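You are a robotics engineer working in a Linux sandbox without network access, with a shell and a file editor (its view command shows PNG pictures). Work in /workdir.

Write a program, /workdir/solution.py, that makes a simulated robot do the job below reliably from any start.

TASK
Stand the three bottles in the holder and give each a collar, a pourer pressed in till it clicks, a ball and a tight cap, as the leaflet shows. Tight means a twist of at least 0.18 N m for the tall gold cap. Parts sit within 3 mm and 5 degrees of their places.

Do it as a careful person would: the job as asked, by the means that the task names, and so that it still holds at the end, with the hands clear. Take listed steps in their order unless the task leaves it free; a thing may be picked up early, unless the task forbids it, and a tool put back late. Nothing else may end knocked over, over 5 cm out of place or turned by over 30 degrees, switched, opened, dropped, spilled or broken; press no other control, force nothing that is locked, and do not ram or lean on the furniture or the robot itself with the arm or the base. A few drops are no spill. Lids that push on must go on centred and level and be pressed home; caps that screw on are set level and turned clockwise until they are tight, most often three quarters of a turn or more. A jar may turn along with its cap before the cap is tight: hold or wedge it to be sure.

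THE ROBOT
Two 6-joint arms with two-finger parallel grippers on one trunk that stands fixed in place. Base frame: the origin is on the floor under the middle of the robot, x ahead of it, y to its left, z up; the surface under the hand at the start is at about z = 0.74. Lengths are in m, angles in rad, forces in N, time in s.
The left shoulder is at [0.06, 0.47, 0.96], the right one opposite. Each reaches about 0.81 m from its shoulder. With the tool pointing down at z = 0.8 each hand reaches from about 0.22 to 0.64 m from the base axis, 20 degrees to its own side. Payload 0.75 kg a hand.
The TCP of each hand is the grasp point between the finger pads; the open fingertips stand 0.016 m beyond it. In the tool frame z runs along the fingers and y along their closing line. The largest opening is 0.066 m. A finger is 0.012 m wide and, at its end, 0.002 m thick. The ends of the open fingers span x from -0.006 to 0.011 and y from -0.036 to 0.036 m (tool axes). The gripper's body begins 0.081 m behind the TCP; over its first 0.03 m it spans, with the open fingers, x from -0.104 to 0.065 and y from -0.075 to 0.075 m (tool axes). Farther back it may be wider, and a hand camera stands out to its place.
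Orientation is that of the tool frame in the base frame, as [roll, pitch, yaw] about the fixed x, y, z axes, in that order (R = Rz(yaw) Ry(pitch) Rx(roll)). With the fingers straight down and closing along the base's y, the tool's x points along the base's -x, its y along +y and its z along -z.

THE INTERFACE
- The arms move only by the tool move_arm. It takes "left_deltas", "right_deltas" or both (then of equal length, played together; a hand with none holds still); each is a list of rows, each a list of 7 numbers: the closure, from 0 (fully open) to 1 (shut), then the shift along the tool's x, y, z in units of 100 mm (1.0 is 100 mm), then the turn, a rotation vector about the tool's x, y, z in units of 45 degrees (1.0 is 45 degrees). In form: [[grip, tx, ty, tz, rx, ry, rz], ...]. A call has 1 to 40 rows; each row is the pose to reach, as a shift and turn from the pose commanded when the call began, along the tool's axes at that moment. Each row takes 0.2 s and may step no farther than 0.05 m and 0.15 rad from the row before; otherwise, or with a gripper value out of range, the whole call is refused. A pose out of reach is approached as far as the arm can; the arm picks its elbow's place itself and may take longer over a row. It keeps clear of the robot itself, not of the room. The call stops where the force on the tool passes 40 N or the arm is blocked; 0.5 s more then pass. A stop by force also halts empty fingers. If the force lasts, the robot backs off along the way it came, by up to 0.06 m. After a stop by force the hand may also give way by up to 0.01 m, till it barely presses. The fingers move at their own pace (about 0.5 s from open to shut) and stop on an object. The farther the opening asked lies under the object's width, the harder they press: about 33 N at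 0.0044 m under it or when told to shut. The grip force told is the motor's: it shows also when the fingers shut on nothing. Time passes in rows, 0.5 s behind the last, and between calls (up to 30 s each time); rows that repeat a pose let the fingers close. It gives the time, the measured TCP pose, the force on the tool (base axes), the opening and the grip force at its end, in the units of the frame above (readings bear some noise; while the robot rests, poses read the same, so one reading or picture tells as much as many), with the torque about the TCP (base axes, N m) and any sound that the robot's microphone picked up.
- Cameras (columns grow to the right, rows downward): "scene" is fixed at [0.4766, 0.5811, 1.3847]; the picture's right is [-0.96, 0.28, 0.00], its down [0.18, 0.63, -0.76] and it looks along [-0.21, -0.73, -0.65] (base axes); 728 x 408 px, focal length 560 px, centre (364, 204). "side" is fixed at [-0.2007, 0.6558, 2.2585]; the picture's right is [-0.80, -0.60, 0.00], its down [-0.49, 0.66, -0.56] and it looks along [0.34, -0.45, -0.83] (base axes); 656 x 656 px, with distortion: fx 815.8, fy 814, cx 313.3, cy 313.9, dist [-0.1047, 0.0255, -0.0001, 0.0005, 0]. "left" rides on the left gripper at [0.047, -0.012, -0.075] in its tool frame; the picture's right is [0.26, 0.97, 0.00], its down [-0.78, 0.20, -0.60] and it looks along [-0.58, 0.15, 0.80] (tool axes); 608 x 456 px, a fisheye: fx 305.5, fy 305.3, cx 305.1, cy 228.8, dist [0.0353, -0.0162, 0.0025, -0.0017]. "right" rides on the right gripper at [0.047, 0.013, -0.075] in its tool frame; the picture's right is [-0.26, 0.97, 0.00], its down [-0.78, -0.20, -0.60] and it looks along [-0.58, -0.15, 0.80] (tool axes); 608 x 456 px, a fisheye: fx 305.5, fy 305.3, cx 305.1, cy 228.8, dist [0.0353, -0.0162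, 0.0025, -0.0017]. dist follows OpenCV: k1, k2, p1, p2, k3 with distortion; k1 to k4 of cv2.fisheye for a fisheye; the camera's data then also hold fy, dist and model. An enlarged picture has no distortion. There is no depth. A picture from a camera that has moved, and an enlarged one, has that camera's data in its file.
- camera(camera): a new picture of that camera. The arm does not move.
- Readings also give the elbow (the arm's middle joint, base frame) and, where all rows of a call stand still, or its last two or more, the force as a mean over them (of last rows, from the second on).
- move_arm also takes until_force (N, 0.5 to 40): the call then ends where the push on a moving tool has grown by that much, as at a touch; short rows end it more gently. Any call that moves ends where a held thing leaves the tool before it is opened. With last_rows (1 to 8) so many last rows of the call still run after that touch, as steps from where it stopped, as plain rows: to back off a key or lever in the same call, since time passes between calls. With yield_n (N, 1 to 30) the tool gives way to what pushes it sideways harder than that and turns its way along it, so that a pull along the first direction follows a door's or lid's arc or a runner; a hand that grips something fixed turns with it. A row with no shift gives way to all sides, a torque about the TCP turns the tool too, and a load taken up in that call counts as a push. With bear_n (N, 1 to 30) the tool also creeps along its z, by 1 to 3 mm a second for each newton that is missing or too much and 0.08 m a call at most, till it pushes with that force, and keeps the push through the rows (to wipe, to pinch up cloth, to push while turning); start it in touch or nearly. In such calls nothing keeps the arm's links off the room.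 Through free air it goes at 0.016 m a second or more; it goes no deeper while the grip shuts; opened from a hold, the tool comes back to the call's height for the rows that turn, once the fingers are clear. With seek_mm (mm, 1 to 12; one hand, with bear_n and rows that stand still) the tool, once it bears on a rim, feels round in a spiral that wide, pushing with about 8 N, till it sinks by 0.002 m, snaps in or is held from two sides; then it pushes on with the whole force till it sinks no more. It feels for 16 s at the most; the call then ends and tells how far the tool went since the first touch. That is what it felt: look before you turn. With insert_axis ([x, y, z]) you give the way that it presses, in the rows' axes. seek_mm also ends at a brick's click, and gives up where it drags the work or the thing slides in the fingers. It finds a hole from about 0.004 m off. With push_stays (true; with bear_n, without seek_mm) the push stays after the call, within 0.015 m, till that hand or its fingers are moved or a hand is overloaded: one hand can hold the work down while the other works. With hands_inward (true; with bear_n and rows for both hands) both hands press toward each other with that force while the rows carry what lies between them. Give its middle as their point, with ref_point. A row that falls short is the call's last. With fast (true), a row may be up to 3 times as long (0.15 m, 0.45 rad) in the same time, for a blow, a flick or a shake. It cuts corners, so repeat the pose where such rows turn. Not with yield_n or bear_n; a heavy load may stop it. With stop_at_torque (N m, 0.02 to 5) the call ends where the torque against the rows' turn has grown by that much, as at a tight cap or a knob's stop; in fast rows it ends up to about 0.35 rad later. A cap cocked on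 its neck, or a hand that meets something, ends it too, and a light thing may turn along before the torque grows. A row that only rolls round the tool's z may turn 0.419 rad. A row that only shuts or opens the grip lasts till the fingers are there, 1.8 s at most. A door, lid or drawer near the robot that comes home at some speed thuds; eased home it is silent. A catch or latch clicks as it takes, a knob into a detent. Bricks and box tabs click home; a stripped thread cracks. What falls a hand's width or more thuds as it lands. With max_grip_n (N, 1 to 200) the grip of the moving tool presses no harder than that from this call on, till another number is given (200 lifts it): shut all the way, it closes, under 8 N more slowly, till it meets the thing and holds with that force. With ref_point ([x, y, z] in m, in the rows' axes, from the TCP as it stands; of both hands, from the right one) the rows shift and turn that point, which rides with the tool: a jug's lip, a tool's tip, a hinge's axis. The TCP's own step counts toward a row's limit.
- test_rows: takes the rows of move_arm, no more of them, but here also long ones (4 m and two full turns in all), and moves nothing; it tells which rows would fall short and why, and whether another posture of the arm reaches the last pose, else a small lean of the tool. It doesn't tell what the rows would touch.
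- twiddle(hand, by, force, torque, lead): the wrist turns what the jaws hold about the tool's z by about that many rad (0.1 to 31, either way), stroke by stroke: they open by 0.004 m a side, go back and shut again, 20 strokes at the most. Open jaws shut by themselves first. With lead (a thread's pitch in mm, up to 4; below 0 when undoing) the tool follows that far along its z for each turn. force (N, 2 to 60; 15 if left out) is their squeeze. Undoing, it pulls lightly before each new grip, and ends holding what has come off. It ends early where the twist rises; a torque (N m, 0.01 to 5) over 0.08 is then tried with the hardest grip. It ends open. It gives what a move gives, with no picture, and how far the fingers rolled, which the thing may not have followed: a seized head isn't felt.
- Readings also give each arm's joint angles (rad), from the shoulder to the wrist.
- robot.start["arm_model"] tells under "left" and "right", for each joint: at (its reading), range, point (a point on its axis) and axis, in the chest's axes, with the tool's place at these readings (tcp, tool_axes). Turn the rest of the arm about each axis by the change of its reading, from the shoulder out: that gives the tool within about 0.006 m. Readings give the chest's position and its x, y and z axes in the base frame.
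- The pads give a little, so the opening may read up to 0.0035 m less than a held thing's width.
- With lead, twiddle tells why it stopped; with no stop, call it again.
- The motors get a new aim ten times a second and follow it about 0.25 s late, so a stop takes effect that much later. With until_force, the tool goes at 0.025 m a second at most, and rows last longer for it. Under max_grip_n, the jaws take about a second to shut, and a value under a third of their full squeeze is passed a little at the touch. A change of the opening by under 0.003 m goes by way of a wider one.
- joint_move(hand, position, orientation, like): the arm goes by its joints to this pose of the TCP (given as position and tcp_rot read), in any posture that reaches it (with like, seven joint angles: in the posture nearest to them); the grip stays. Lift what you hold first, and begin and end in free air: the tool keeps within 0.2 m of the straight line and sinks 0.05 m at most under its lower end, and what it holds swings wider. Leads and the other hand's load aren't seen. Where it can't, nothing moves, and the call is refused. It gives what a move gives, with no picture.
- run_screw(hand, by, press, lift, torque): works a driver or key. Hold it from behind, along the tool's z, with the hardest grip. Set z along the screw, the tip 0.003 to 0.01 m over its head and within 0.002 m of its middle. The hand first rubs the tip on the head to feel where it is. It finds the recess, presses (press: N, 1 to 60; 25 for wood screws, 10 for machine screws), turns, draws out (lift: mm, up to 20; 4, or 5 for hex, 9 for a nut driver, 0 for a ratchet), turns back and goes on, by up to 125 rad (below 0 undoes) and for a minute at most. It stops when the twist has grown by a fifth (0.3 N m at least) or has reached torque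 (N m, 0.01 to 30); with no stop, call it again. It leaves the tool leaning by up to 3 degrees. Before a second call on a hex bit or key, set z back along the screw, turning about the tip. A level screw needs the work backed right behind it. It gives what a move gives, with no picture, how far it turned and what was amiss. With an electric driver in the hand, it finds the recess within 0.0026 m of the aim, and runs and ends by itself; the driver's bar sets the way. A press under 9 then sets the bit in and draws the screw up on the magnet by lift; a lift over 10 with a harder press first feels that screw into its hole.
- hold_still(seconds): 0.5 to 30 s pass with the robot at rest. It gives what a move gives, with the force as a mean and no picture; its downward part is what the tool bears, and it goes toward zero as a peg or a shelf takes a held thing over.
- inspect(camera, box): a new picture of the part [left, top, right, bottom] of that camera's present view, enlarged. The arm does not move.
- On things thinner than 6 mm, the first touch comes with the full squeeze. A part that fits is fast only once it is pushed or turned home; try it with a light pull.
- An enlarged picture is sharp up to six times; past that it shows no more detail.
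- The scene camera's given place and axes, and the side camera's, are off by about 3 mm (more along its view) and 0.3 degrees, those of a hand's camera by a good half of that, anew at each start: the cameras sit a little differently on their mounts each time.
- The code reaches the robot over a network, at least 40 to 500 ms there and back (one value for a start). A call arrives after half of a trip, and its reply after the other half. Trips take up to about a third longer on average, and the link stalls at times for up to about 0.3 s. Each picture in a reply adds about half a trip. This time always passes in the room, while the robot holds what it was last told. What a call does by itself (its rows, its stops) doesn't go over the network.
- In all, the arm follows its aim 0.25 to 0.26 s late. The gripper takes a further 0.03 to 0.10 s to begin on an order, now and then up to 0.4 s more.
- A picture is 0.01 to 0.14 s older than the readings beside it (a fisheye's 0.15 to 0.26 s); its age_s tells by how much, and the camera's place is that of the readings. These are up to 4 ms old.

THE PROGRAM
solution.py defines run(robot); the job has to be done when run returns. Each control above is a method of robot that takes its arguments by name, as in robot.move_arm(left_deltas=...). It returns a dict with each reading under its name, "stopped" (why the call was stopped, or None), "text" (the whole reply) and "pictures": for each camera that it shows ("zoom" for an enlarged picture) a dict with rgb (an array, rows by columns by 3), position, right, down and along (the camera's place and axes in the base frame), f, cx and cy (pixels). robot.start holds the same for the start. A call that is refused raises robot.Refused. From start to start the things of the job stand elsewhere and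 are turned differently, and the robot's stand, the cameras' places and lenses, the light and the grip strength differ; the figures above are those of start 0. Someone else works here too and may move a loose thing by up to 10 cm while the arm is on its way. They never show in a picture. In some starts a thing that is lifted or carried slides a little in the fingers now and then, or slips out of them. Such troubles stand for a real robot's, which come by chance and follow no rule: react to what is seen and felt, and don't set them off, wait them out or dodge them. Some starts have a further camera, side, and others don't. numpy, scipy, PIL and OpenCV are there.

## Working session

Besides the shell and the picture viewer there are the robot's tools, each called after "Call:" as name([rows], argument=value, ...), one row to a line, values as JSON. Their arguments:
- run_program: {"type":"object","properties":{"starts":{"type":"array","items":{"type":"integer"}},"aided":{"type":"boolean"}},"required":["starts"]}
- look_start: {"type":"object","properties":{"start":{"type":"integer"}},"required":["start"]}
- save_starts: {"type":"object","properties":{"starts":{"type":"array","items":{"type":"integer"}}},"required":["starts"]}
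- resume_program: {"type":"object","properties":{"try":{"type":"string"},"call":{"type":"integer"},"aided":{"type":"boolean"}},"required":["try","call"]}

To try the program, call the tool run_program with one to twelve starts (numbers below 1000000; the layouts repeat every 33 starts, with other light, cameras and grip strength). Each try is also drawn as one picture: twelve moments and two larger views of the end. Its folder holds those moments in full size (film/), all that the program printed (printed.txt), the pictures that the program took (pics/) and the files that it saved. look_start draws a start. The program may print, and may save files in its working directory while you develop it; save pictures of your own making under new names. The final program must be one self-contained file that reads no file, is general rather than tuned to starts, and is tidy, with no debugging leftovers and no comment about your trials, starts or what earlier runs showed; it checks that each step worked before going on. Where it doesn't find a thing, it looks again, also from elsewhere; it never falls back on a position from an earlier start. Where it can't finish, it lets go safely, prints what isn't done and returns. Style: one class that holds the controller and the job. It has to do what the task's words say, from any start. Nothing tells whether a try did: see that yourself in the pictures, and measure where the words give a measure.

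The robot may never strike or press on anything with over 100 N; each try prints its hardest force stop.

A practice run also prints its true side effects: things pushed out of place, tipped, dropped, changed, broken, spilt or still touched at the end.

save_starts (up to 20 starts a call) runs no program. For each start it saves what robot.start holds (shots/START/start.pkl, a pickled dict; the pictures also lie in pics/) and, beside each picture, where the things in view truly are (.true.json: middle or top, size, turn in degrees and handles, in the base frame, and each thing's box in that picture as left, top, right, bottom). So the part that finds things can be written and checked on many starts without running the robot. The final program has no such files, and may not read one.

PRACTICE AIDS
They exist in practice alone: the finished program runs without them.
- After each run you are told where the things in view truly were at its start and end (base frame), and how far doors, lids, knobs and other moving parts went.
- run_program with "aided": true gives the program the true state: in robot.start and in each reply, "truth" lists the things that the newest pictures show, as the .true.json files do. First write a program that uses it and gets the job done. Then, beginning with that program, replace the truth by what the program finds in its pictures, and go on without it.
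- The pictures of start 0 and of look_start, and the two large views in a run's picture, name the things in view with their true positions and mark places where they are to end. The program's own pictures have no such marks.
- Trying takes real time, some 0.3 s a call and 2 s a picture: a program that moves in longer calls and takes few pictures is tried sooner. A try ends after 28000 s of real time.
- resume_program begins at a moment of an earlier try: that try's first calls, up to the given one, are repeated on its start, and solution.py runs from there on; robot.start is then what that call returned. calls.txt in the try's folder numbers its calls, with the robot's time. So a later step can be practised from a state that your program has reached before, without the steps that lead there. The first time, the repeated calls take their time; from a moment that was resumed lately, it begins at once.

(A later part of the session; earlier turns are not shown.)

Call:
run_program(starts=[0,2,7,9], aided=true)

```text
start 0: the program ran to its end; ended at 563 s after 281 calls; force stops 0; side effects: none; picture: runs/026_start0/film.png
truly, at the start (base frame, m): small red bottle middle [0.509, 0.172, 0.815], turned -25.0 degrees; neck collar middle [0.317, -0.258, 0.746], turned -42.0 degrees; valve ball middle [0.437, -0.194, 0.746], turned -162.0 degrees; small red bottle middle [0.238, 0.017, 0.815], turned -108.0 degrees; neck collar middle [0.39, -0.504, 0.746], turned -143.0 degrees; valve ball middle [0.515, 0.039, 0.746], turned 129.0 degrees; small red bottle middle [0.447, 0.079, 0.815], turned 71.0 degrees; neck collar middle [0.45, -0.406, 0.746], turned 27.0 degrees; valve ball middle [0.553, -0.107, 0.746], turned -100.0 degrees; pourer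 middle [0.257, -0.144, 0.753], turned 143.0 degrees; tall gold cap middle [0.565, -0.413, 0.759], turned 127.0 degrees; pourer middle [0.525, -0.317, 0.753], turned -3.0 degrees; tall gold cap middle [0.42, -0.304, 0.759], turned -87.0 degrees; pourer middle [0.409, -0.252, 0.753], turned -12.0 degrees; tall gold cap middle [0.263, -0.347, 0.759], turned 118.0 degrees; ball rest middle [0.485, -0.08, 0.744], turned -90.0 degrees
truly, at the end (base frame, m): small red bottle middle [0.509, 0.172, 0.815], turned -25.0 degrees; neck collar middle [0.325, -0.237, 0.747], turned 9.0 degrees; valve ball middle [0.581, -0.211, 0.746], turned 115.0 degrees; small red bottle middle [0.238, 0.017, 0.815], turned -108.0 degrees; neck collar middle [0.395, -0.496, 0.746], turned -143.0 degrees; valve ball middle [0.505, 0.032, 0.746], turned 130.0 degrees; small red bottle middle [0.552, -0.044, 0.77], turned -3.0 degrees; neck collar middle [0.433, -0.353, 0.746], turned 31.0 degrees; valve ball middle [0.541, -0.107, 0.746], turned -101.0 degrees; pourer middle [0.171, -0.034, 0.753], turned -131.0 degrees; tall gold cap middle [0.561, -0.378, 0.758], turned 141.0 degrees; pourer middle [0.552, -0.306, 0.753], turned 139.0 degrees; tall gold cap middle [0.455, -0.122, 0.764], turned 99.0 degrees; pourer middle [0.404, -0.21, 0.753], turned 3.0 degrees; tall gold cap middle [0.389, -0.281, 0.757], turned 79.0 degrees; ball rest middle [0.486, -0.08, 0.744], turned -89.0 degrees
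cap lift 0.03 [125.  59.  18.] 90
cap lift 0.14 [-7. 34. 18.] 90
cap flip [-34.  22.  17.] 90
collar lift 0.03 [2. 8. 6.] 0
collar lift 0.14 [-19.  52.   6.] 0
collar flip [ 6. 19.  7.] 180
pourer lift 0.03 [-8. 41. 13.] 68
pourer lift 0.14 [24. 10. 13.] 180
pourer flip [-88. 108.  13.] 180
ball lift 0.03 [-14.  -9.   6.] 2
ball lift 0.14 [-16.  -4.   6.] 8
setback a ball is not where it was
bottle lift 0.03 [60. 91. 75.] 0
setback no grip is found for a bottle

start 2: the program ran to its end; ended at 522 s after 266 calls; force stops 0; side effects: cl bottle is still touched; picture: runs/026_start2/film.png
truly, at the start (base frame, m): small red bottle middle [0.259, 0.01, 0.815], turned 25.0 degrees; neck collar middle [0.514, -0.193, 0.746], turned 164.0 degrees; valve ball middle [0.372, -0.227, 0.746], turned -39.0 degrees; small red bottle middle [0.52, 0.094, 0.815], turned -154.0 degrees; neck collar middle [0.345, -0.511, 0.746], turned 42.0 degrees; valve ball middle [0.458, -0.109, 0.746], turned -171.0 degrees; small red bottle middle [0.252, 0.133, 0.815], turned 22.0 degrees; neck collar middle [0.22, -0.605, 0.746], turned -107.0 degrees; valve ball middle [0.409, -0.419, 0.746], turned -154.0 degrees; pourer middle [0.329, -0.447, 0.753], turned 96.0 degrees; tall gold cap middle [0.418, -0.019, 0.759], turned -46.0 degrees; pourer middle [0.386, -0.374, 0.753], turned 45.0 degrees; tall gold cap middle [0.503, -0.42, 0.759], turned 78.0 degrees; pourer middle [0.52, -0.486, 0.753], turned -166.0 degrees; tall gold cap middle [0.268, -0.401, 0.759], turned 84.0 degrees; ball rest middle [0.435, -0.23, 0.744], turned -90.0 degrees
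truly, at the end (base frame, m): small red bottle middle [0.21, -0.09, 0.769], turned -15.0 degrees; neck collar middle [0.512, -0.277, 0.746], turned 165.0 degrees; valve ball middle [0.372, -0.231, 0.746], turned -38.0 degrees; small red bottle middle [0.52, 0.094, 0.815], turned -154.0 degrees; neck collar middle [0.355, -0.506, 0.746], turned 46.0 degrees; valve ball middle [0.451, -0.12, 0.746], turned -169.0 degrees; small red bottle middle [0.315, 0.02, 0.77], turned 31.0 degrees; neck collar middle [0.253, -0.566, 0.746], turned 101.0 degrees; valve ball middle [0.431, -0.417, 0.746], turned -155.0 degrees; pourer middle [0.48, -0.512, 0.753], turned -140.0 degrees; tall gold cap middle [0.413, -0.027, 0.759], turned -46.0 degrees; pourer middle [0.401, -0.106, 0.753], turned 110.0 degrees; tall gold cap middle [0.578, -0.48, 0.759], turned 77.0 degrees; pourer middle [0.539, -0.435, 0.753], turned 125.0 degrees; tall gold cap middle [0.246, -0.133, 0.757], turned -13.0 degrees; ball rest middle [0.435, -0.23, 0.744], turned -90.0 degrees
cap lift 0.03 [ -8. -12.  19.] 0
setback a cap is not where it was
cap flip [-17. 286.  17.] 90
collar lift 0.03 [11.  3.  6.] 0
collar lift 0.14 [ -4. -86.   6.] 0
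collar flip [35. 36.  6.] 0
pourer lift 0.03 [19. 52. 13.] 180
pourer lift 0.14 [58. 71. 13.] 0
pourer flip [153. -64.  13.] 180
ball lift 0.03 [-2. -7.  6.] 7
ball lift 0.14 [-10. -15.   6.] 16
ball lift 0.14 [23.  0.  6.] 4
bottle lift 0.03 [ -51. -105.   29.] 90
bottle lift 0.03 [  60. -119.   30.] 90

start 7: the program ran to its end; ended at 566 s after 265 calls; force stops 0; side effects: none; picture: runs/026_start7/film.png
truly, at the start (base frame, m): small red bottle middle [0.478, 0.228, 0.815], turned 170.0 degrees; neck collar middle [0.428, -0.139, 0.746], turned 0.0 degrees; valve ball middle [0.406, 0.083, 0.746], turned -123.0 degrees; small red bottle middle [0.225, 0.008, 0.815], turned 22.0 degrees; neck collar middle [0.273, -0.133, 0.746], turned 170.0 degrees; valve ball middle [0.283, 0.099, 0.746], turned -101.0 degrees; small red bottle middle [0.382, 0.162, 0.815], turned -105.0 degrees; neck collar middle [0.509, -0.529, 0.746], turned 18.0 degrees; valve ball middle [0.327, -0.431, 0.746], turned 34.0 degrees; pourer middle [0.421, -0.272, 0.753], turned 109.0 degrees; tall gold cap middle [0.364, -0.379, 0.759], turned -166.0 degrees; pourer middle [0.6, -0.344, 0.753], turned -17.0 degrees; tall gold cap middle [0.483, -0.294, 0.759], turned 163.0 degrees; pourer middle [0.281, -0.289, 0.753], turned 74.0 degrees; tall gold cap middle [0.55, -0.227, 0.759], turned -105.0 degrees; ball rest middle [0.485, -0.13, 0.744], turned -90.0 degrees
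truly, at the end (base frame, m): small red bottle middle [0.478, 0.228, 0.815], turned 170.0 degrees; neck collar middle [0.434, -0.14, 0.759], turned 64.0 degrees; valve ball middle [0.446, 0.025, 0.746], turned -113.0 degrees; small red bottle middle [0.225, 0.008, 0.815], turned 22.0 degrees; neck collar middle [0.257, -0.102, 0.747], turned 16.0 degrees; small red bottle middle [0.476, 0.064, 0.77], turned -132.0 degrees; neck collar middle [0.506, -0.593, 0.746], turned -109.0 degrees; valve ball middle [0.464, -0.581, 0.746], turned -84.0 degrees; pourer middle [0.459, -0.2, 0.753], turned -121.0 degrees; tall gold cap middle [0.221, -0.404, 0.758], turned -11.0 degrees; pourer middle [0.601, -0.006, 0.753], turned 173.0 degrees; tall gold cap middle [0.451, -0.164, 0.757], turned -12.0 degrees; pourer middle [0.401, -0.293, 0.753], turned 68.0 degrees; tall gold cap middle [0.541, -0.222, 0.759], turned -106.0 degrees; ball rest middle [0.492, -0.131, 0.744], turned -88.0 degrees
cap lift 0.03 [-8.  6. 19.] 0
cap lift 0.14 [60. 74. 19.] 0
cap flip [-140.  -24.   18.] 90
collar lift 0.03 [ 8. -2. 19.] 90
collar lift 0.14 [-14.  30.   7.] 180
collar flip [  2. -62.   6.] 0
pourer lift 0.03 [123.  -4.  13.] 68
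pourer lift 0.14 [-18. -21.  13.] 68
pourer flip [-140.  147.   13.] 68
ball lift 0.03 [ 10. -21.   6.] 26
setback a ball is not where it was
ball lift 0.14 [ 42. -57.   6.] 64
bottle lift 0.03 [98. 64. 75.] 0
setback no grip is found for a bottle

start 9: the program ran to its end; ended at 619 s after 291 calls; force stops 0; side effects: none; picture: runs/026_start9/film.png
truly, at the start (base frame, m): small red bottle middle [0.508, 0.09, 0.815], turned -175.0 degrees; neck collar middle [0.469, -0.31, 0.746], turned 76.0 degrees; valve ball middle [0.295, 0.178, 0.746], turned -60.0 degrees; small red bottle middle [0.378, 0.235, 0.815], turned 37.0 degrees; neck collar middle [0.28, -0.325, 0.746], turned -162.0 degrees; valve ball middle [0.398, -0.329, 0.746], turned -151.0 degrees; small red bottle middle [0.246, 0.07, 0.815], turned 156.0 degrees; neck collar middle [0.303, -0.228, 0.746], turned 20.0 degrees; valve ball middle [0.583, -0.37, 0.746], turned 20.0 degrees; pourer middle [0.442, 0.048, 0.753], turned 74.0 degrees; tall gold cap middle [0.21, -0.074, 0.759], turned 52.0 degrees; pourer middle [0.548, -0.435, 0.753], turned 104.0 degrees; tall gold cap middle [0.451, -0.206, 0.759], turned 24.0 degrees; pourer middle [0.246, -0.386, 0.753], turned -101.0 degrees; tall gold cap middle [0.535, -0.275, 0.759], turned -152.0 degrees; ball rest middle [0.485, -0.08, 0.744], turned -90.0 degrees
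truly, at the end (base frame, m): small red bottle middle [0.499, 0.083, 0.815], turned -175.0 degrees; neck collar middle [0.507, -0.36, 0.746], turned 159.0 degrees; valve ball middle [0.304, 0.16, 0.746], turned -60.0 degrees; small red bottle middle [0.378, 0.235, 0.815], turned 37.0 degrees; neck collar middle [0.284, -0.312, 0.746], turned -163.0 degrees; valve ball middle [0.399, -0.316, 0.746], turned -152.0 degrees; small red bottle middle [0.226, -0.046, 0.769], turned 167.0 degrees; neck collar middle [0.31, -0.245, 0.746], turned 66.0 degrees; valve ball middle [0.58, -0.367, 0.746], turned 19.0 degrees; pourer middle [0.484, 0.042, 0.753], turned -79.0 degrees; tall gold cap middle [0.194, 0.041, 0.757], turned -92.0 degrees; pourer middle [0.575, -0.19, 0.753], turned -113.0 degrees; tall gold cap middle [0.54, -0.225, 0.757], turned 98.0 degrees; pourer middle [0.359, -0.438, 0.753], turned -174.0 degrees; tall gold cap middle [0.573, -0.252, 0.759], turned -7.0 degrees; ball rest middle [0.485, -0.08, 0.744], turned -90.0 degrees
cap lift 0.03 [37. 23. 19.] 180
cap lift 0.14 [87. -8. 18.] 90
cap flip [-14. 117.  25.] 118
collar lift 0.03 [ 4. 14.  6.] 0
collar lift 0.14 [  6. -17.   6.] 0
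collar flip [ 37. -49.   6.] 0
pourer lift 0.03 [41. -8. 13.] 0
pourer lift 0.14 [112. -51.  13.] 68
pourer flip [-191.   -2.   13.] 68
ball lift 0.03 [  9. -19.   6.] 23
ball lift 0.14 [-0. 13.  6.] 2
ball lift 0.14 [-5.  2.  6.] 4
bottle lift 0.03 [ -19. -117.   29.] 90
bottle lift 0.03 [-10.  -9.  75.] 0
```

```bash
cd /workdir; wc -l src/*.py dev/*.py; cat src/a_head.py
```

```text
  356 src/a_head.py
  107 src/b_see.py
  158 src/c_job.py
  284 src/d_move.py
  382 src/e_work.py
    4 src/z_run.py
   94 dev/base0.py
   14 dev/ed.py
   51 dev/exp1.py
   17 dev/exp2.py
    5 dev/exp3.py
   38 dev/exp4.py
   65 dev/tail.py
   31 dev/tools.py
  108 dev/vis0.py
 1714 total
"""Stands three bottles in their holder and fits each with a collar, a pourer, a ball and a cap.

Everything is found with the hand cameras, by fitting the known outlines of the parts to the edges in the
pictures. The same sightings calibrate the arms. Lengths are in m, except in the profiles (mm).
"""
from functools import lru_cache
from itertools import permutations, product
from types import SimpleNamespace as Record

import cv2
import numpy as np
from scipy.spatial.transform import Rotation

TABLE = 0.74
UP = np.array([0.0, 0.0, 1.0])
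EYE = np.eye(3)
MAP_CELL = 0.003
MAP = np.stack(np.broadcast_arrays(np.arange(0.05, 0.95, MAP_CELL), np.arange(-0.85, 0.7, MAP_CELL)[:, None], TABLE), -1)

# The arms: link lengths, joint limits and the stiffness of the joints (N m/rad).
SIDE = {'left': -1, 'right': 1}
SHOULDER = {hand: np.array([0.06, -0.47 * side, 0.96]) for hand, side in SIDE.items()}
PARKING = {hand: np.array([0.27, -0.55 * side, 1.07]) for hand, side in SIDE.items()}
UPPER_ARM, FOREARM, WRIST, CRANK = 0.305853, 0.3, 0.1998, 0.195953
JOINT_LOW = np.array([-1.6, -1.3, CRANK + 0.36, -2.2, 0.3, -3.03])
JOINT_HIGH = np.array([1.6, 1.18, 2.75, 2.2, 2.12, 3.03])
STIFFNESS = np.array([43.0, 265.0, 227.0, 10.4, 37.1, 10.4])
OPENING = 0.066
STAND_FRONT, STAND_TOP = 0.183, 0.845
# The grips to choose from; only a ball can be held with the closing line rolled out of the level.
LEANS = np.radians([0, 8, 16, 24, 32, 40, -10, -20, 0, 0])
ROLLS = np.radians([0, 0, 0, 0, 0, 0, 0, 0, 15, -15])
AZIMUTHS = np.radians(np.arange(0, 360, 10))
# How large an arm's errors may be: joint offsets, sag, shift and turn of the camera, shift of the shoulder.
ERROR_SIZES = np.repeat([0.02, 0.05, 0.015, 0.0002, 0.003, 0.005], 3)
PINCH = np.array([0.004, 0.0, 0.012])
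# Poses from which the hands survey the table: x, y, z, azimuth, lean.
LOOKOUTS = {'right': ((0.36, -0.48, 1.03, 0, -0.35), (0.36, -0.15, 1.03, 0, -0.35),
                      (0.52, -0.2, 1.02, -2.0, -0.45), (0.5, -0.45, 1.02, 1.6, -0.3)),
            'left': ((0.36, 0.33, 1.03, 0, -0.35), (0.36, 0.08, 1.03, 0, -0.35),
                     (0.4, 0.08, 1.0, 1.2, -0.3), (0.48, 0.25, 1.02, -1.6, -0.3))}

# Sections of the round parts, counter-clockwise: radius, height, edge (1 sharp, 0 rounded, -1 not visible).
PROFILES = {
    'ring': (((30, 0, 1), (37, 0, 1), (37, 24, 1), (32.9, 24, 1), (30, 16, 0)),),
    'bottle': (((0, 0, 0), (29.5, 0, 1), (29.5, 108, 0), (21, 118.5, 0), (13.5, 120.8, 1), (0, 120.8, 0)),
               ((9.5, 120.8, -1), (13.5, 120.8, -1), (13.5, 150, 1), (9.5, 150, 1))),
    'collar': (((15.5, 0, -1), (20, 0, 1), (20, 9, 0), (18, 13, 1), (14, 13, 1), (14, 1.5, 0)),),
    'pourer': (((0, 0, 0), (7.65, 0, 1), (9.15, 2.5, 0), (9.15, 12, -1), (13, 12, 1), (13, 14.5, 1),
                (11, 14.5, -1), (11, 27, 1), (8.95, 27, 1), (7.15, 23, 0), (7.15, 14.5, -1), (0, 14.5, 0)),),
    'cap': (((0, 0, 0), (17.5, 0, 1), (17.5, 36.5, 0), (16.5, 38.5, 1), (0, 38.5, 0)),),
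}
RADIUS = {'ring': 0.037, 'bottle': 0.0295, 'collar': 0.02, 'pourer': 0.013, 'ball': 0.0064, 'cap': 0.0175}
HEIGHT = {'ring': 0.024, 'bottle': 0.15, 'collar': 0.013, 'pourer': 0.027, 'ball': 0.013, 'cap': 0.0385}
GRIP_WIDTH = {'bottle': 0.027, 'collar': 0.04, 'pourer': 0.022, 'ball': 0.013, 'cap': 0.035}
GRIP_HEIGHT = {'ring': 0.02, 'bottle': 0.132, 'collar': 0.0085, 'pourer': 0.024, 'ball': 0.0085, 'cap': 0.022}
GRIP_FORCE = {'bottle': 200, 'collar': 12, 'pourer': 12, 'ball': 9, 'cap': 15}
PLATE, RING_PITCH, BOTTLE_WEIGHT = 0.006, 0.092, 2.0

# The assembly: the heights over a ring's floor at which each part first touches, is let go and comes to sit.
ORDER = ('bottle', 'collar', 'pourer', 'ball', 'cap')
ENTRY = {'bottle': 0.024, 'collar': 0.15, 'pourer': 0.15, 'ball': 0.165, 'cap': 0.165}
RELEASE = {'bottle': 0.0, 'collar': 0.12, 'pourer': 0.138, 'ball': 0.163, 'cap': 0.1405}
SEAT = {'bottle': 0.0, 'collar': 0.12, 'pourer': 0.1385, 'ball': 0.1535, 'cap': 0.133}
# The thread: its lead per rad and its length in rad. The twist as read holds the wrist's friction besides 0.18 N m.
THREAD_LEAD, THREAD_LENGTH, FIRM_TWIST = 0.003 / (2 * np.pi), 6 * np.pi, 0.32

# Recognition: height and radii of the rims seen from above, least share of colour, least share of matched outline.
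RIMS = {'ring': (0.024, (0.033, 0.037)), 'bottle': (0.108, (0.0295,)), 'collar': (0.012, (0.014, 0.0195)),
        'pourer': (0.027, (0.0085, 0.0115)), 'ball': (0.0065, ()), 'cap': (0.0375, (0.017,))}
COLOUR_SHARE = {'ring': 0.4, 'bottle': 0.35, 'collar': 0.12, 'pourer': 0.4, 'ball': 0.5, 'cap': 0.5}
GOOD_FIT = {'ring': 0.3, 'bottle': 0.3, 'collar': 0.3, 'pourer': 0.3, 'ball': 0.2, 'cap': 0.3}

# A step that did not work; the job looks again and repeats it.
Setback = RuntimeError


def spin(axis, angle):
    """Rotation matrices about a coordinate axis, for an angle or an array of angles."""
    cos, sin, j, k = np.cos(angle), np.sin(angle), (axis + 1) % 3, (axis + 2) % 3
    rot = np.zeros(np.shape(angle) + (3, 3))
    rot[..., axis, axis] = 1
    rot[..., j, j], rot[..., j, k], rot[..., k, j], rot[..., k, k] = cos, -sin, sin, cos
    return rot


def rotation(vector):
    return Rotation.from_rotvec(vector).as_matrix()


def rotvec(matrix):
    return Rotation.from_matrix(matrix).as_rotvec()


def length(vectors):
    return np.linalg.norm(vectors, axis=-1)


def unit(vectors):
    return vectors / (length(vectors)[..., None] + 1e-12)


def swing(source, target):
    """The smallest rotation that takes one unit vector to another."""
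    normal = np.cross(source, target)
    return rotation((unit(normal) if length(normal) > 1e-7 else EYE[0]) * np.arctan2(length(normal), source @ target))


def attitude(azimuth, lean, roll=0):
    """Tool axes with the fingers leaning from straight down towards an azimuth."""
    return spin(2, azimuth) @ spin(1, np.pi - np.asarray(lean)) @ spin(0, roll)


def azimuth_of(tool):
    return np.arctan2(-tool[0, 1], tool[1, 1])


def heading(vector):
    return np.arctan2(vector[1], vector[0])


def apart(first, second):
    """Distance between points as seen from above."""
    return length((first - second)[..., :2])


def wrapped(angle):
    return (angle + np.pi) % (2 * np.pi) - np.pi


def forward(hand, joints):
    """TCP position, tool axes and elbow position for joint angles."""
    side, q = SIDE[hand], np.moveaxis(joints, -1, 0)
    waist = spin(2, side * q[0])
    fore = waist @ spin(1, q[1] + q[2])
    tool = fore @ spin(2, side * q[3]) @ spin(1, q[4]) @ spin(2, side * q[5])
    elbow = SHOULDER[hand] + UPPER_ARM * (waist @ spin(1, q[1] + CRANK))[..., 2]
    return elbow + FOREARM * fore[..., 2] + WRIST * tool[..., 2], tool, elbow


def inverse(hand, tcp, tool):
    """Joint angles for tool poses; a pose that is too far away gives a stretched arm."""
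    side = SIDE[hand]
    x, y, z = np.moveaxis(tcp - WRIST * tool[..., 2] - SHOULDER[hand], -1, 0)
    cos = (x * x + y * y + z * z - UPPER_ARM ** 2 - FOREARM ** 2) / (2 * UPPER_ARM * FOREARM)
    bend, waist = np.arccos(np.clip(cos, -1, 1)), np.arctan2(y, x)
    upper = np.arctan2(np.hypot(x, y), z) - np.arctan2(FOREARM * np.sin(bend), UPPER_ARM + FOREARM * np.cos(bend))
    rest = np.swapaxes(spin(2, waist) @ spin(1, upper + bend), -1, -2) @ tool
    return np.stack([side * waist, upper - CRANK, bend + CRANK, side * np.arctan2(rest[..., 1, 2], rest[..., 0, 2]),
                     np.arccos(np.clip(rest[..., 2, 2], -1, 1)),
                     side * np.arctan2(rest[..., 2, 1], -rest[..., 2, 0])], -1)


def misreading(errors, joints):
    """How far the joints truly stand from their readings: six offsets and three terms of sag."""
    q = np.moveaxis(joints, -1, 0)
    hand = np.sin(q[1] + q[2]) * np.cos(q[4]) + np.cos(q[1] + q[2]) * np.cos(q[3]) * np.sin(q[4])
    fore = 0.24 * np.sin(q[1] + q[2]) + 0.05 * hand
    upper, none = 0.43 * np.sin(q[1] + CRANK) + fore, 0 * hand
    return errors[:6] + np.stack([none, errors[6] * upper, errors[7] * fore, none, errors[8] * 0.4 * hand, none], -1)


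def leads(joints):
    """How far a command must lead each joint against sag and friction, to make it fall (row 0) or rise (row 1)."""
    out = np.sin(joints[1] + CRANK)
    return np.array([[-0.8, -26.6 - 26.3 * out, -11, -1, -2, -1], [1.4, -0.6 - 9 * out, -1.6, 1, 1.5, 1]]) / 1e3


def give(hand, joints):
    """How far a command must lead each joint for every newton with which the hand is to press down."""
    heights = forward(hand, joints + 1e-6 * np.eye(7, 6))[0][:, 2]
    return (heights[6] - heights[:6]) * 1e6 / STIFFNESS


def mounted(hand, errors, tcp, tool):
    """Position and axes (as rows) of a hand's camera; errors[9:15] tell how it sits on its mount."""
    side = SIDE[hand]
    place = np.array([0.047, 0.0125 * side, -0.0745]) + errors[9:12]
    axes = np.array([[-0.2558 * side, 0.96673, 0], [-0.77565, -0.20524 * side, -0.59686],
                     [-0.577, -0.15268 * side, 0.80234]]) @ rotation(errors[12:15]).T
    return tcp + tool @ place, axes @ np.swapaxes(tool, -1, -2)


def project(view, points):
    """Pixel coordinates of points in a fisheye picture or an enlarged one."""
    x, y, z = np.moveaxis((points - view.eye) @ view.axes.T, -1, 0)
    if view.fisheye is None:
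        scale = 1 / np.maximum(z, 1e-4)
    else:
        radius = np.hypot(x, y) + 1e-12
        angle = np.minimum(np.arctan2(radius, z), 1.5)
        scale = angle * np.polyval([*view.fisheye[::-1], 1], angle ** 2) / radius
    return np.stack([x * scale, y * scale], -1) * view.focal + view.centre


def lookup(image, pixels):
    """Nearest pixel values, with the border repeated outward."""
    return image[np.clip(pixels[..., 1], 0, image.shape[0] - 1).astype(int),
                 np.clip(pixels[..., 0], 0, image.shape[1] - 1).astype(int)]


def finger_points(width, depths):
    """Corners and side middles of both fingers' sections at distances behind their tips (tool frame)."""
    return np.array([(x, side * (width / 2 + y), 0.016 - d) for side in (-1, 1) for d in depths
                     for x in (-0.0008 - 0.346 * d, 0.004, 0.0089 + 0.208 * d)
                     for y in (0.095 * d, 0.0016 + 0.425 * d)]).reshape(2, -1, 3)


def gripper_points(width):
    """Points on the fingers and on those faces of the gripper, its rails and cameras that may meet something."""
    blocks = [(np.linspace(-0.03, 0.065, 5), np.linspace(-0.03, 0.03, 3), [-0.072]),
              (np.linspace(-0.025, 0.025, 3), [-0.08, -0.055, 0.055, 0.08], [-0.078]),
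              (np.linspace(-0.11, -0.055, 3), np.linspace(-0.025, 0.025, 3), [-0.085]),
              ([-0.02, 0.02], [-0.1, 0.1], [-0.11]),
              ([-0.12, 0.065], [-0.025, 0.025], [-0.11]),
              ([-0.04, 0.04], [-0.025, 0.025], [-0.14, -0.17, -0.2, -0.23])]
    fingers = finger_points(width, (0, 0.005, 0.01, 0.014, 0.019, 0.025, 0.034, 0.045, 0.06, 0.075)).reshape(-1, 3)
    return np.concatenate([fingers] + [list(product(*block)) for block in blocks])


def finger_edges(width):
    """Points and tangents of the finger edges that the hand's camera sees against the background."""
    y = 0.4914 * width
    lines = np.array([[(-0.0008, y, 0.016), (0.0089, y, 0.016)], [(-0.0008, y, 0.016), (-0.0112, y + 0.00286, -0.014)],
                      [(0.0089, y + 0.0019, 0.016), (0.012, y + 0.0083, 0.001)]])
    first, last = np.concatenate([lines, lines * [1, -1, 1]]).swapaxes(0, 1)
    points = np.concatenate([first + share * (last - first) for share in np.linspace(0.1, 0.9, 24)])
    return points, np.tile(unit(last - first), (24, 1))


@lru_cache(None)
def section(profile):
    """The inside of a profile as a picture with five pixels to the mm, and the height of its first row."""
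    corners = np.array(profile, float)[:, :2]
    low = corners[:, 1].min() - 1
    solid = np.zeros((int((corners[:, 1].max() - low + 1) * 5), int(corners[:, 0].max() * 5 + 6)), np.uint8)
    cv2.fillPoly(solid, [np.round((corners - [0, low]) * 5).astype(np.int32)], 1)
    return cv2.erode(solid, np.ones((3, 3), np.uint8)), low


def hidden(profile, points, eye):
    """Which points a solid of revolution hides from the eye."""
    solid, low = section(profile)
    steps = np.linspace(0.1, 1, 50) ** 2 * np.hypot(2 * solid.shape[1], solid.shape[0]) / 5
    rays = points[:, None] * 1e3 + unit(eye - points)[:, None] * steps[:, None]
    cells = np.stack([np.hypot(rays[..., 0], rays[..., 1]), rays[..., 2] - low], -1) * 5 + 0.5
    return lookup(solid, cells).any(1)


def contours(profile, eye, count=96):
    """Points and tangents of the visible rims and flanks of a solid of revolution."""
    corners = np.array(profile, float)[:, :2] / 1e3
    sides = np.roll(corners, -1, 0) - corners
    normals = unit(sides[:, ::-1] * [1, -1])
    away, bearing = np.hypot(*eye[:2]) + 1e-9, np.arctan2(eye[1], eye[0])
    angles = (np.arange(count) + 0.5) * 2 * np.pi / count
    spacing = 2 * np.pi * corners[:, 0].max() / count
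    points, tangents = [], []
    for i, (radius, z) in enumerate(corners):
        if radius > 0 and profile[i][2] >= 0:
            below, above = (n[0] * (away * np.cos(angles) - radius) + n[1] * (eye[2] - z) > 0
                            for n in normals[[i - 1, i]])
            turns = spin(2, bearing + angles[below | above if profile[i][2] else below ^ above])
            points.append(turns @ [radius, 0, z])
            tangents.append(turns[..., 1])
        cos = (radius - normals[i, 1] * (eye[2] - z) / normals[i, 0]) / away if normals[i, 0] > 0.05 else 2
        steps = int(length(sides[i]) / spacing * away / length(eye))
        if abs(cos) < 1 and steps:
            along = np.insert(sides[i], 1, 0)
            flank = [radius, 0, z] + np.outer((np.arange(steps) + 0.5) / steps, along)
            for turn in spin(2, bearing + np.arccos(cos) * np.array([-1, 1])):
                points.append(flank @ turn.T)
                tangents.append(np.tile(turn @ unit(along), (steps, 1)))
    points, tangents = np.concatenate(points), np.concatenate(tangents)
    seen = ~hidden(profile, points, eye)
    return points[seen], tangents[seen]


def outline(kind, eye):
    """Points and tangents of the edges that a part shows to an eye, all in the frame of the part's foot."""
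    if kind == 'fingers':
        return finger_edges(OPENING)
    if kind == 'ball':
        turns = swing(UP, unit(eye - RADIUS[kind] * UP)) @ spin(2, np.arange(48) * np.pi / 24)
        return RADIUS[kind] * (turns[..., 0] + UP), turns[..., 1]
    return tuple(map(np.concatenate, zip(*(contours(profile, eye) for profile in PROFILES[kind]))))


def edge_peaks(view, pixels, normals, reach):
    """Offsets and strengths (0 to 1) of the picture's edges along lines through the given pixels."""
    steps = np.arange(-reach - 1, reach + 1.01, 0.5)
    lines = pixels[:, None] + steps[:, None] * normals[:, None] - 0.5
    across = (normals[:, ::-1] * [-1, 1])[:, None]
    colours = np.mean([cv2.remap(view.image, (lines + shift * across).astype(np.float32), None, cv2.INTER_CUBIC,
                                 borderMode=cv2.BORDER_REPLICATE) for shift in (-1.3, 0, 1.3)], 0)
    slope = length(colours[:, 2:] - colours[:, :-2])
    before, here, after = slope[:, :-2], slope[:, 1:-1], slope[:, 2:]
    peak = (here > before) & (here >= after)
    offsets = steps[2:-2] + peak * 0.25 * (before - after) / np.minimum(before - 2 * here + after, -1e-6)
    skew = lookup(view.slant, lines[:, 2:-2] + 0.5) - np.arctan2(normals[:, 1], normals[:, 0])[:, None]
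    return offsets, peak * here ** 2 / (here ** 2 + 9) * np.cos(skew) ** 10


def fit(view, kind, foot, axes=EYE, shift=(0.02, 0.02, 0.02), tilt=0.1, widths=(8, 4, 2, 1.2)):
    """Pulls a part's outline onto the picture's edges; shift and tilt tell how unsure the first guess is."""
    prior = np.diag(np.r_[shift, tilt, tilt, tilt] ** -2.0)
    moved = np.zeros(6)
    for width in widths:
        points, tangents = outline(kind, (view.eye - foot) @ axes)
        arms = points @ axes.T
        pixels = project(view, foot + arms)
        flow = np.stack([project(view, foot + arms + 1e-5 * step) - pixels for step in EYE], 1) * 1e5
        normals = unit(np.einsum('ni,nij->nj', tangents @ axes.T, flow))[:, ::-1] * [1, -1]
        slopes = np.einsum('nij,nj->ni', flow, normals)
        pivot = axes[:, 2] * GRIP_HEIGHT.get(kind, 0)
        slopes = np.hstack([slopes, np.cross(arms - pivot, slopes)])
        offsets, strengths = edge_peaks(view, pixels, normals, 2.5 * width)
        visible = lookup(view.free, pixels) > 0
        step = np.zeros(6)
        for spread in width * np.linspace(1, 0.55, 8):
            votes = strengths * np.exp(-0.5 * ((offsets - (slopes @ step)[:, None]) / spread) ** 2)
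            weights, targets = votes.max(1) * visible, offsets[np.arange(len(votes)), votes.argmax(1)]
            weighted = slopes.T * weights / (1 + spread ** 2)
            step = np.linalg.solve(weighted @ slopes + prior, weighted @ targets - prior @ moved)
        turn = rotation(step[3:])
        foot, axes, moved = foot + step[:3] + pivot - turn @ pivot, turn @ axes, moved + step
    return Record(kind=kind, foot=foot, axis=axes[:, 2], score=weights.sum() / max(visible.sum(), 1),
                  share=visible.mean(), doubt=np.linalg.inv(weighted @ slopes + prior),
                  pixels=pixels + normals * (slopes @ step)[:, None], weights=weights)


def grain(image):
    """Edge directions as complex numbers with doubled angle, of length 1 at strong edges."""
    across, down = cv2.Sobel(image, -1, 1, 0) / 8, cv2.Sobel(image, -1, 0, 1) / 8
    return ((across + 1j * down) ** 2).sum(2) / ((across ** 2 + down ** 2).sum(2) + 16)


def slide(view, kind, foot, axes, reach):
    """Moves a part across the line of sight, by up to reach, to where its outline matches the picture best."""
    middle = foot + axes[:, 2] * 0.8 * HEIGHT[kind]
    plane = swing(UP, unit(middle - view.eye))[:, :2].T
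    flow = (project(view, middle + 1e-3 * plane) - project(view, middle)) * 1e3
    shrink = max(1, int(length(flow).mean() * 0.0006))
    steps = int(reach * length(flow).mean() / shrink) + 1
    field = grain(cv2.resize(view.image, None, fx=1 / shrink, fy=1 / shrink, interpolation=cv2.INTER_AREA))
    rows, columns = field.shape
    field = np.pad(field * cv2.resize(view.free, (columns, rows)), 2 * steps)
    points, tangents = outline(kind, (view.eye - foot) @ axes)
    pixels = project(view, foot + points @ axes.T)
    courses = unit(project(view, foot + (points + 1e-4 * tangents) @ axes.T) - pixels) @ [1, -1j]
    score = np.zeros((2 * steps + 1, 2 * steps + 1))
    for (x, y), course in zip(np.floor(pixels / shrink).astype(int) + steps, courses):
        if 0 <= x < columns + 2 * steps and 0 <= y < rows + 2 * steps:
            score -= (field[y:y + 2 * steps + 1, x:x + 2 * steps + 1] * course ** 2).real
    best = np.array(np.unravel_index(score.argmax(), score.shape)[::-1])
    return foot + np.linalg.solve(flow.T, (best - steps) * shrink) @ plane
```

```bash
cd /workdir; cat src/b_see.py src/c_job.py
```

```text
def cover(view, points, image, value, margin=0):
    """Paints the area that the convex hull of some points takes up in a view."""
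    hull = cv2.convexHull(np.round(project(view, points) - 0.5).astype(np.int32))
    cv2.fillConvexPoly(image, hull, value)
    if margin:
        cv2.polylines(image, [hull], True, value, 2 * margin)
    return image


def shell(part):
    """Points all round the surface of a part."""
    if part.kind == 'ball':
        corners = [RADIUS['ball'] * np.array([np.sin(a), 0, 1 - np.cos(a)]) for a in np.linspace(0.2, 2.94, 6)]
    else:
        corners = [(r / 1e3, 0, z / 1e3) for profile in PROFILES[part.kind] for r, z, _ in profile if r]
    points = np.einsum('nij,mj->nmi', spin(2, np.arange(16) * np.pi / 8), corners).reshape(-1, 3)
    return part.foot + points @ swing(UP, part.axis).T


def colours_of(image):
    """For the mat and for each kind of part, which pixels could be showing it."""
    hue, purity, light = np.moveaxis(cv2.cvtColor(image / 255, cv2.COLOR_RGB2HSV), -1, 0)
    green = (hue > 80) & (hue < 178) & (purity > 0.13) & (light > 0.14)
    pale = (purity < 0.25) & (light > 0.28)
    return {'mat': green, 'ball': green, 'ring': pale, 'pourer': pale,
            'bottle': ((hue > 330) | (hue < 15)) & (purity > 0.4),
            'collar': (hue > 195) & (hue < 275) & (purity > 0.15),
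            'cap': (hue > 25) & (hue < 80) & (purity > 0.45) | (image[..., :2].min(2) > 235)}


def judge(view, part):
    """Adds to a fitted part how much of it has its colour, and how much of its surroundings is mat."""
    area, wider = (cover(view, shell(part), np.zeros_like(view.free), 1, margin) & view.free for margin in (0, 6))
    part.colour = view.colours[part.kind][area > 0].sum() / max(area.sum(), 1)
    part.on_mat = view.colours['mat'][wider > area].sum() / max((wider > area).sum(), 1)
    return part


def candidates(view, kind, reach=0.45, cell=0.0015):
    """Places on the table where the picture shows the rims of a standing part, or a ball's spot of colour."""
    level = TABLE + (PLATE if kind == 'ring' else 0)
    ticks = np.arange(-reach, reach, cell)
    grid = np.stack(np.broadcast_arrays(view.eye[0] + ticks, view.eye[1] + ticks[:, None], level), -1)
    height, radii = RIMS[kind]
    pixels = (project(view, grid + height * UP) - 0.5).astype(np.float32)
    plan = cv2.remap(view.image, pixels, None, cv2.INTER_LINEAR)
    free = cv2.remap(view.free, pixels, None, cv2.INTER_NEAREST)
    if kind == 'ball':
        green = (plan[..., 1] - plan[..., 0]) / (plan[..., 1] + 40)
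        around = np.zeros((17, 17), np.uint8)
        cv2.circle(around, (8, 8), 8, 1)
        score = 6 * (cv2.GaussianBlur(green, (0, 0), 2) - cv2.dilate(cv2.GaussianBlur(green, (0, 0), 1), around)) * free
    else:
        ticks = np.arange(-28, 29) * cell
        offset = ticks + 1j * ticks[:, None]
        ring = sum(np.exp(-0.5 * ((abs(offset) - radius) / 0.001) ** 2) for radius in radii)
        ring = ring / ring.sum() * np.exp(2j * np.angle(offset))
        field = grain(plan) * free
        score = cv2.filter2D(field.real, -1, ring.real) + cv2.filter2D(field.imag, -1, ring.imag)
        tint = cv2.remap(view.colours[kind].astype(np.float32), pixels, None, cv2.INTER_LINEAR)
        score *= cv2.blur(tint, (int(1.8 * RADIUS[kind] / cell) | 1,) * 2) > 0.6 * COLOUR_SHARE[kind]
    peaks = (score >= cv2.dilate(score, np.ones((21, 21), np.uint8))) & (score > 0.25)
    return grid[peaks][np.argsort(-score[peaks])[:7]]


def detect(view, kinds, tilt=0.01):
    """All standing parts of these kinds that a view shows well."""
    found = []
    for kind in kinds:
        for foot in candidates(view, kind):
            doubt = 0.002 + tilt * length(foot - view.eye)
            part = judge(view, fit(view, kind, foot, shift=(0.02, 0.02, doubt), tilt=tilt, widths=(3, 1.8, 1.1)))
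            if (part.score > GOOD_FIT[kind] and part.share > 0.75 and part.colour > COLOUR_SHARE[kind]
                    and (part.on_mat > 0.25 or kind in ('ring', 'ball'))):
                found.append(part)
    found.sort(key=lambda part: -RADIUS[part.kind] * part.score)
    kept, taken = [], np.zeros_like(view.free)
    for part in found:
        if not lookup(taken, project(view, middle_of(part))):
            kept.append(part)
            cover(view, shell(part), taken, int(part.kind != 'ring'))
    return kept


def thing(kind, foot, axis=UP):
    """A part, a ring or a free spot on the mat; tried lists the grips that have failed there."""
    return Record(kind=kind, foot=foot, axis=axis, state='loose', stack=[], tried=[], charted=False)


def middle_of(part):
    """The point on a part's axis at which it is held."""
    return part.foot + part.axis * GRIP_HEIGHT[part.kind]


def least_of(costs, kind):
    """The cost of setting a part down, for each lean: the azimuth is free, and with a ball the lean is too."""
    return costs.min(1, keepdims=True).clip(None, costs.min() if kind == 'ball' else np.inf)


def sighting(view, part, level, mark=None):
    """A fitted part as a measurement in the camera's frame; sightings with one mark are of the same place."""
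    ray = middle_of(part) - view.eye
    spread = 2 * part.doubt[:3, :3] + (0.0002 ** 2 + 0.0015 ** 2 * ray @ ray) * EYE + 0.008 ** 2 * np.outer(ray, ray)
    return Record(hand=view.hand, joints=view.joints, point=view.axes @ ray, spread=spread, kind=part.kind,
                  level=level + GRIP_HEIGHT[part.kind], mark=mark, score=part.score, seen=part)


class Job:
    """The controller of both arms and the assembly job."""

    def __init__(self, robot):
        self.robot, self.reply = robot, robot.start
        self.arms = {hand: Record(errors=np.zeros(18), mount=np.zeros(18), home=self.joints(hand), command=None,
                                  stopped=False, width=OPENING, drag=np.zeros((2, 6)), load=None) for hand in SIDE}
        self.sightings, self.things, self.heard = [], [], ''
        self.hand = self.last_seen = None
        self.relief = np.zeros(MAP.shape[:2])
        for hand, arm in self.arms.items():
            view = self.view_of(hand, robot.start['pictures'][hand])
            view.free[:] = 1
            fingers = fit(view, 'fingers', np.zeros(3), shift=[0.003] * 3, tilt=1e-6)
            if fingers.score > 0.5:
                arm.errors[9:12] = arm.mount[9:12] = -fingers.foot

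    def known(self, *kinds):
        """The rings, or the parts on the table, of these kinds."""
        return [one for one in self.things if one.kind in kinds and one.state == 'loose']

    def obstacles(self, *ignored):
        return [one for one in self.things
                if one.state not in ('held', 'lost') and not any(one is other for other in ignored)]

    # Seeing

    def true_pose(self, hand, joints, errors=None):
        errors = self.arms[hand].errors if errors is None else errors
        tcp, tool, _ = forward(hand, joints + misreading(errors, joints))
        return tcp + errors[15:], tool

    def lens(self, hand):
        """A hand's camera in the tool's frame, with the mask of what the fingers leave free."""
        picture = self.robot.start['pictures'][hand]
        view = Record(hand=hand, focal=np.array([picture['f'], picture['fy']]), fisheye=picture['dist'],
                      centre=np.array([picture['cx'], picture['cy']]))
        lit = cv2.blur(picture['rgb'].max(2), (5, 5)) > 5
        view.free = cv2.erode(lit.astype(np.uint8), np.ones((9, 9)), borderValue=0)
        view.eye, view.axes = mounted(hand, self.arms[hand].errors, np.zeros(3), EYE)
        for depths, margin in (((0, 0.02, 0.04), 2), ((0.04, 0.06, 0.08), 12)):
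            for finger in finger_points(self.reply[hand + '_gripper_width'], depths):
                cover(view, finger, view.free, 0, margin)
        return view

    def view_of(self, hand, picture):
        """A hand's picture, prepared for fitting in the tool's frame."""
        view = self.lens(hand)
        view.joints, view.image = self.joints(hand), cv2.GaussianBlur(picture['rgb'].astype(np.float32), (0, 0), 0.7)
        view.colours, view.slant = colours_of(view.image), np.angle(grain(view.image)) / 2
        return view

    def look(self, hand):
        """Takes a picture; a part in the hand is measured anew in it and then masked out."""
        view, load = self.view_of(hand, self.robot.camera(camera=hand)['pictures'][hand]), self.arms[hand].load
        if load:
            start = slide(view, load.kind, load.foot, swing(UP, load.axis), 0.006)
            seen = max((fit(view, load.kind, foot, swing(UP, load.axis), (0.003, 0.001, 0.003), 0.05, widths)
                        for foot in (load.foot, start) for widths in ((8, 4, 2, 1.2), (3, 2, 1.2))),
                       key=lambda part: part.score)
            self.trace('held', view, seen)
            if seen.score > GOOD_FIT[load.kind]:
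                load.foot, load.axis = seen.foot, seen.axis
            cover(view, shell(load), view.free, 0, 3)
        return self.located(view)

    def spot(self, view, part, reach=0.012):
        """Measures a standing part at about its expected place; None if the view does not show it there."""
        start = slide(view, part.kind, part.foot, EYE, reach)
        seen = max((fit(view, part.kind, foot, EYE, (0.005, 0.005, 0.003), 0.01, (4, 2, 1.2))
                    for foot in (part.foot, start)), key=lambda seen: seen.score * seen.share)
        self.trace('spot', view, judge(view, seen), part)
        if seen.score > GOOD_FIT[part.kind] and seen.share > 0.4 and seen.colour > 0.5 * COLOUR_SHARE[part.kind]:
            return seen
        return None

    def trace(self, *args):
        pass

    def located(self, view):
        """Gives a view the camera's place that follows from the present calibration."""
        view.tcp, view.tool = self.true_pose(view.hand, view.joints)
        view.eye, view.axes = mounted(view.hand, self.arms[view.hand].errors, view.tcp, view.tool)
        return view

    def foot_of(self, sight, doubt=0.0003):
        """Where a sighted part stands, given that its height is known to within doubt."""
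        eye, axes = mounted(sight.hand, self.arms[sight.hand].errors, *self.true_pose(sight.hand, sight.joints))
        point = eye + sight.point @ axes
        point += sight.spread[2] * (sight.level - point[2]) / (sight.spread[2, 2] + doubt ** 2)
        return point - GRIP_HEIGHT[sight.kind] * UP

    def calibrate(self):
        """Finds the errors of both arms that make all sightings agree with each other and with the table."""
        hands, joints, points, spreads, levels, marks = (
            np.array([getattr(sight, name) for sight in self.sightings if sight.kind != 'ball'])
            for name in ('hand', 'joints', 'point', 'spread', 'level', 'mark'))
        whiten = np.linalg.inv(np.linalg.cholesky(spreads))
        marks = np.unique(marks, return_inverse=True)[1]
        members = (marks == np.arange(marks.max() + 1)[:, None]).astype(float)

        def misfit(unknowns, trust):
            places, strays = -np.outer(levels, UP), []
            for (hand, arm), scaled in zip(self.arms.items(), unknowns.reshape(2, -1)):
                errors, own = arm.mount + scaled * ERROR_SIZES, hands == hand
                eyes, axes = mounted(hand, errors, *self.true_pose(hand, joints[own], errors))
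                places[own] += eyes + np.einsum('nij,ni->nj', axes, points[own])
                strays.append((self.true_pose(hand, arm.home, errors)[0] - forward(hand, arm.home)[0]) / 0.004)
            weights = np.einsum('n,nki,nkj->nij', trust ** 2, whiten, whiten)[:, :2]
            means = np.linalg.solve(np.tensordot(members, weights[..., :2], 1),
                                    np.tensordot(members, weights @ places[..., None], 1))
            places[:, :2] -= means[marks, :, 0]
            return np.concatenate([(whiten @ places[..., None])[..., 0] * trust[:, None], strays])

        unknowns = np.concatenate([(arm.errors - arm.mount) / ERROR_SIZES for arm in self.arms.values()])
        trust, steps = np.ones(len(hands)), np.eye(len(unknowns))
        for _ in range(5):
            sizes = length(misfit(unknowns, trust)[:len(trust)]) / trust
            trust = 1 / np.hypot(1, sizes / max(2.0, 1.5 * np.median(sizes)))
            left = misfit(unknowns, trust).ravel()
            slopes = np.array([misfit(unknowns + 1e-4 * step, trust).ravel() - left for step in steps]) * 1e4
            unknowns = unknowns - np.linalg.solve(slopes @ slopes.T + steps, slopes @ left + unknowns)
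        for arm, scaled in zip(self.arms.values(), unknowns.reshape(2, -1)):
            arm.errors = arm.mount + scaled * ERROR_SIZES
        return sizes

    def match(self, batches, gate, slip):
        """Groups the sightings of several views by place; each view may be off as a whole by up to slip."""
        groups = []
        for batch in sorted(batches, key=len, reverse=True):
            feet = [self.foot_of(sight) for sight in batch]
            gaps = np.array([np.zeros(3)] + [group.foot - foot for sight, foot in zip(batch, feet) for group in groups
                                             if group.kind == sight.kind and length(group.foot - foot) < slip])
            shift = max(gaps, key=lambda gap: (length(gaps[1:] - gap) < gate).sum())
            for sight, foot in zip(batch, feet):
                group = next((group for group in groups if group.kind == sight.kind
                              and length(group.foot - foot - shift) < gate), None)
                if group is None:
                    group = Record(kind=sight.kind, foot=foot + shift, axis=UP, mark=len(groups), sights=[])
                    groups.append(group)
                group.sights.append(sight)
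                sight.mark = group.mark
        self.sightings = sum(batches, [])
        self.sizes = self.calibrate()
        return groups

    def interpret(self, views):
        """Calibrates the arms on the parts that several views have in common, and lists those parts."""
        for tilt, rounds in ((0.05, ((0, 0), (0.02, 0.06), (0.015, 0.04))), (0.005, ((0.012, 0.02), (0.012, 0)))):
            batches = [[sighting(view, part, TABLE + PLATE * (part.kind == 'ring'))
                        for part in detect(self.located(view), RIMS, tilt)] for view in views]
            for gate, slip in rounds:
                groups = self.match(batches, gate, slip)
        for group in groups:
            group.foot = np.median([self.foot_of(sight) for sight in group.sights], 0)
        return groups
```

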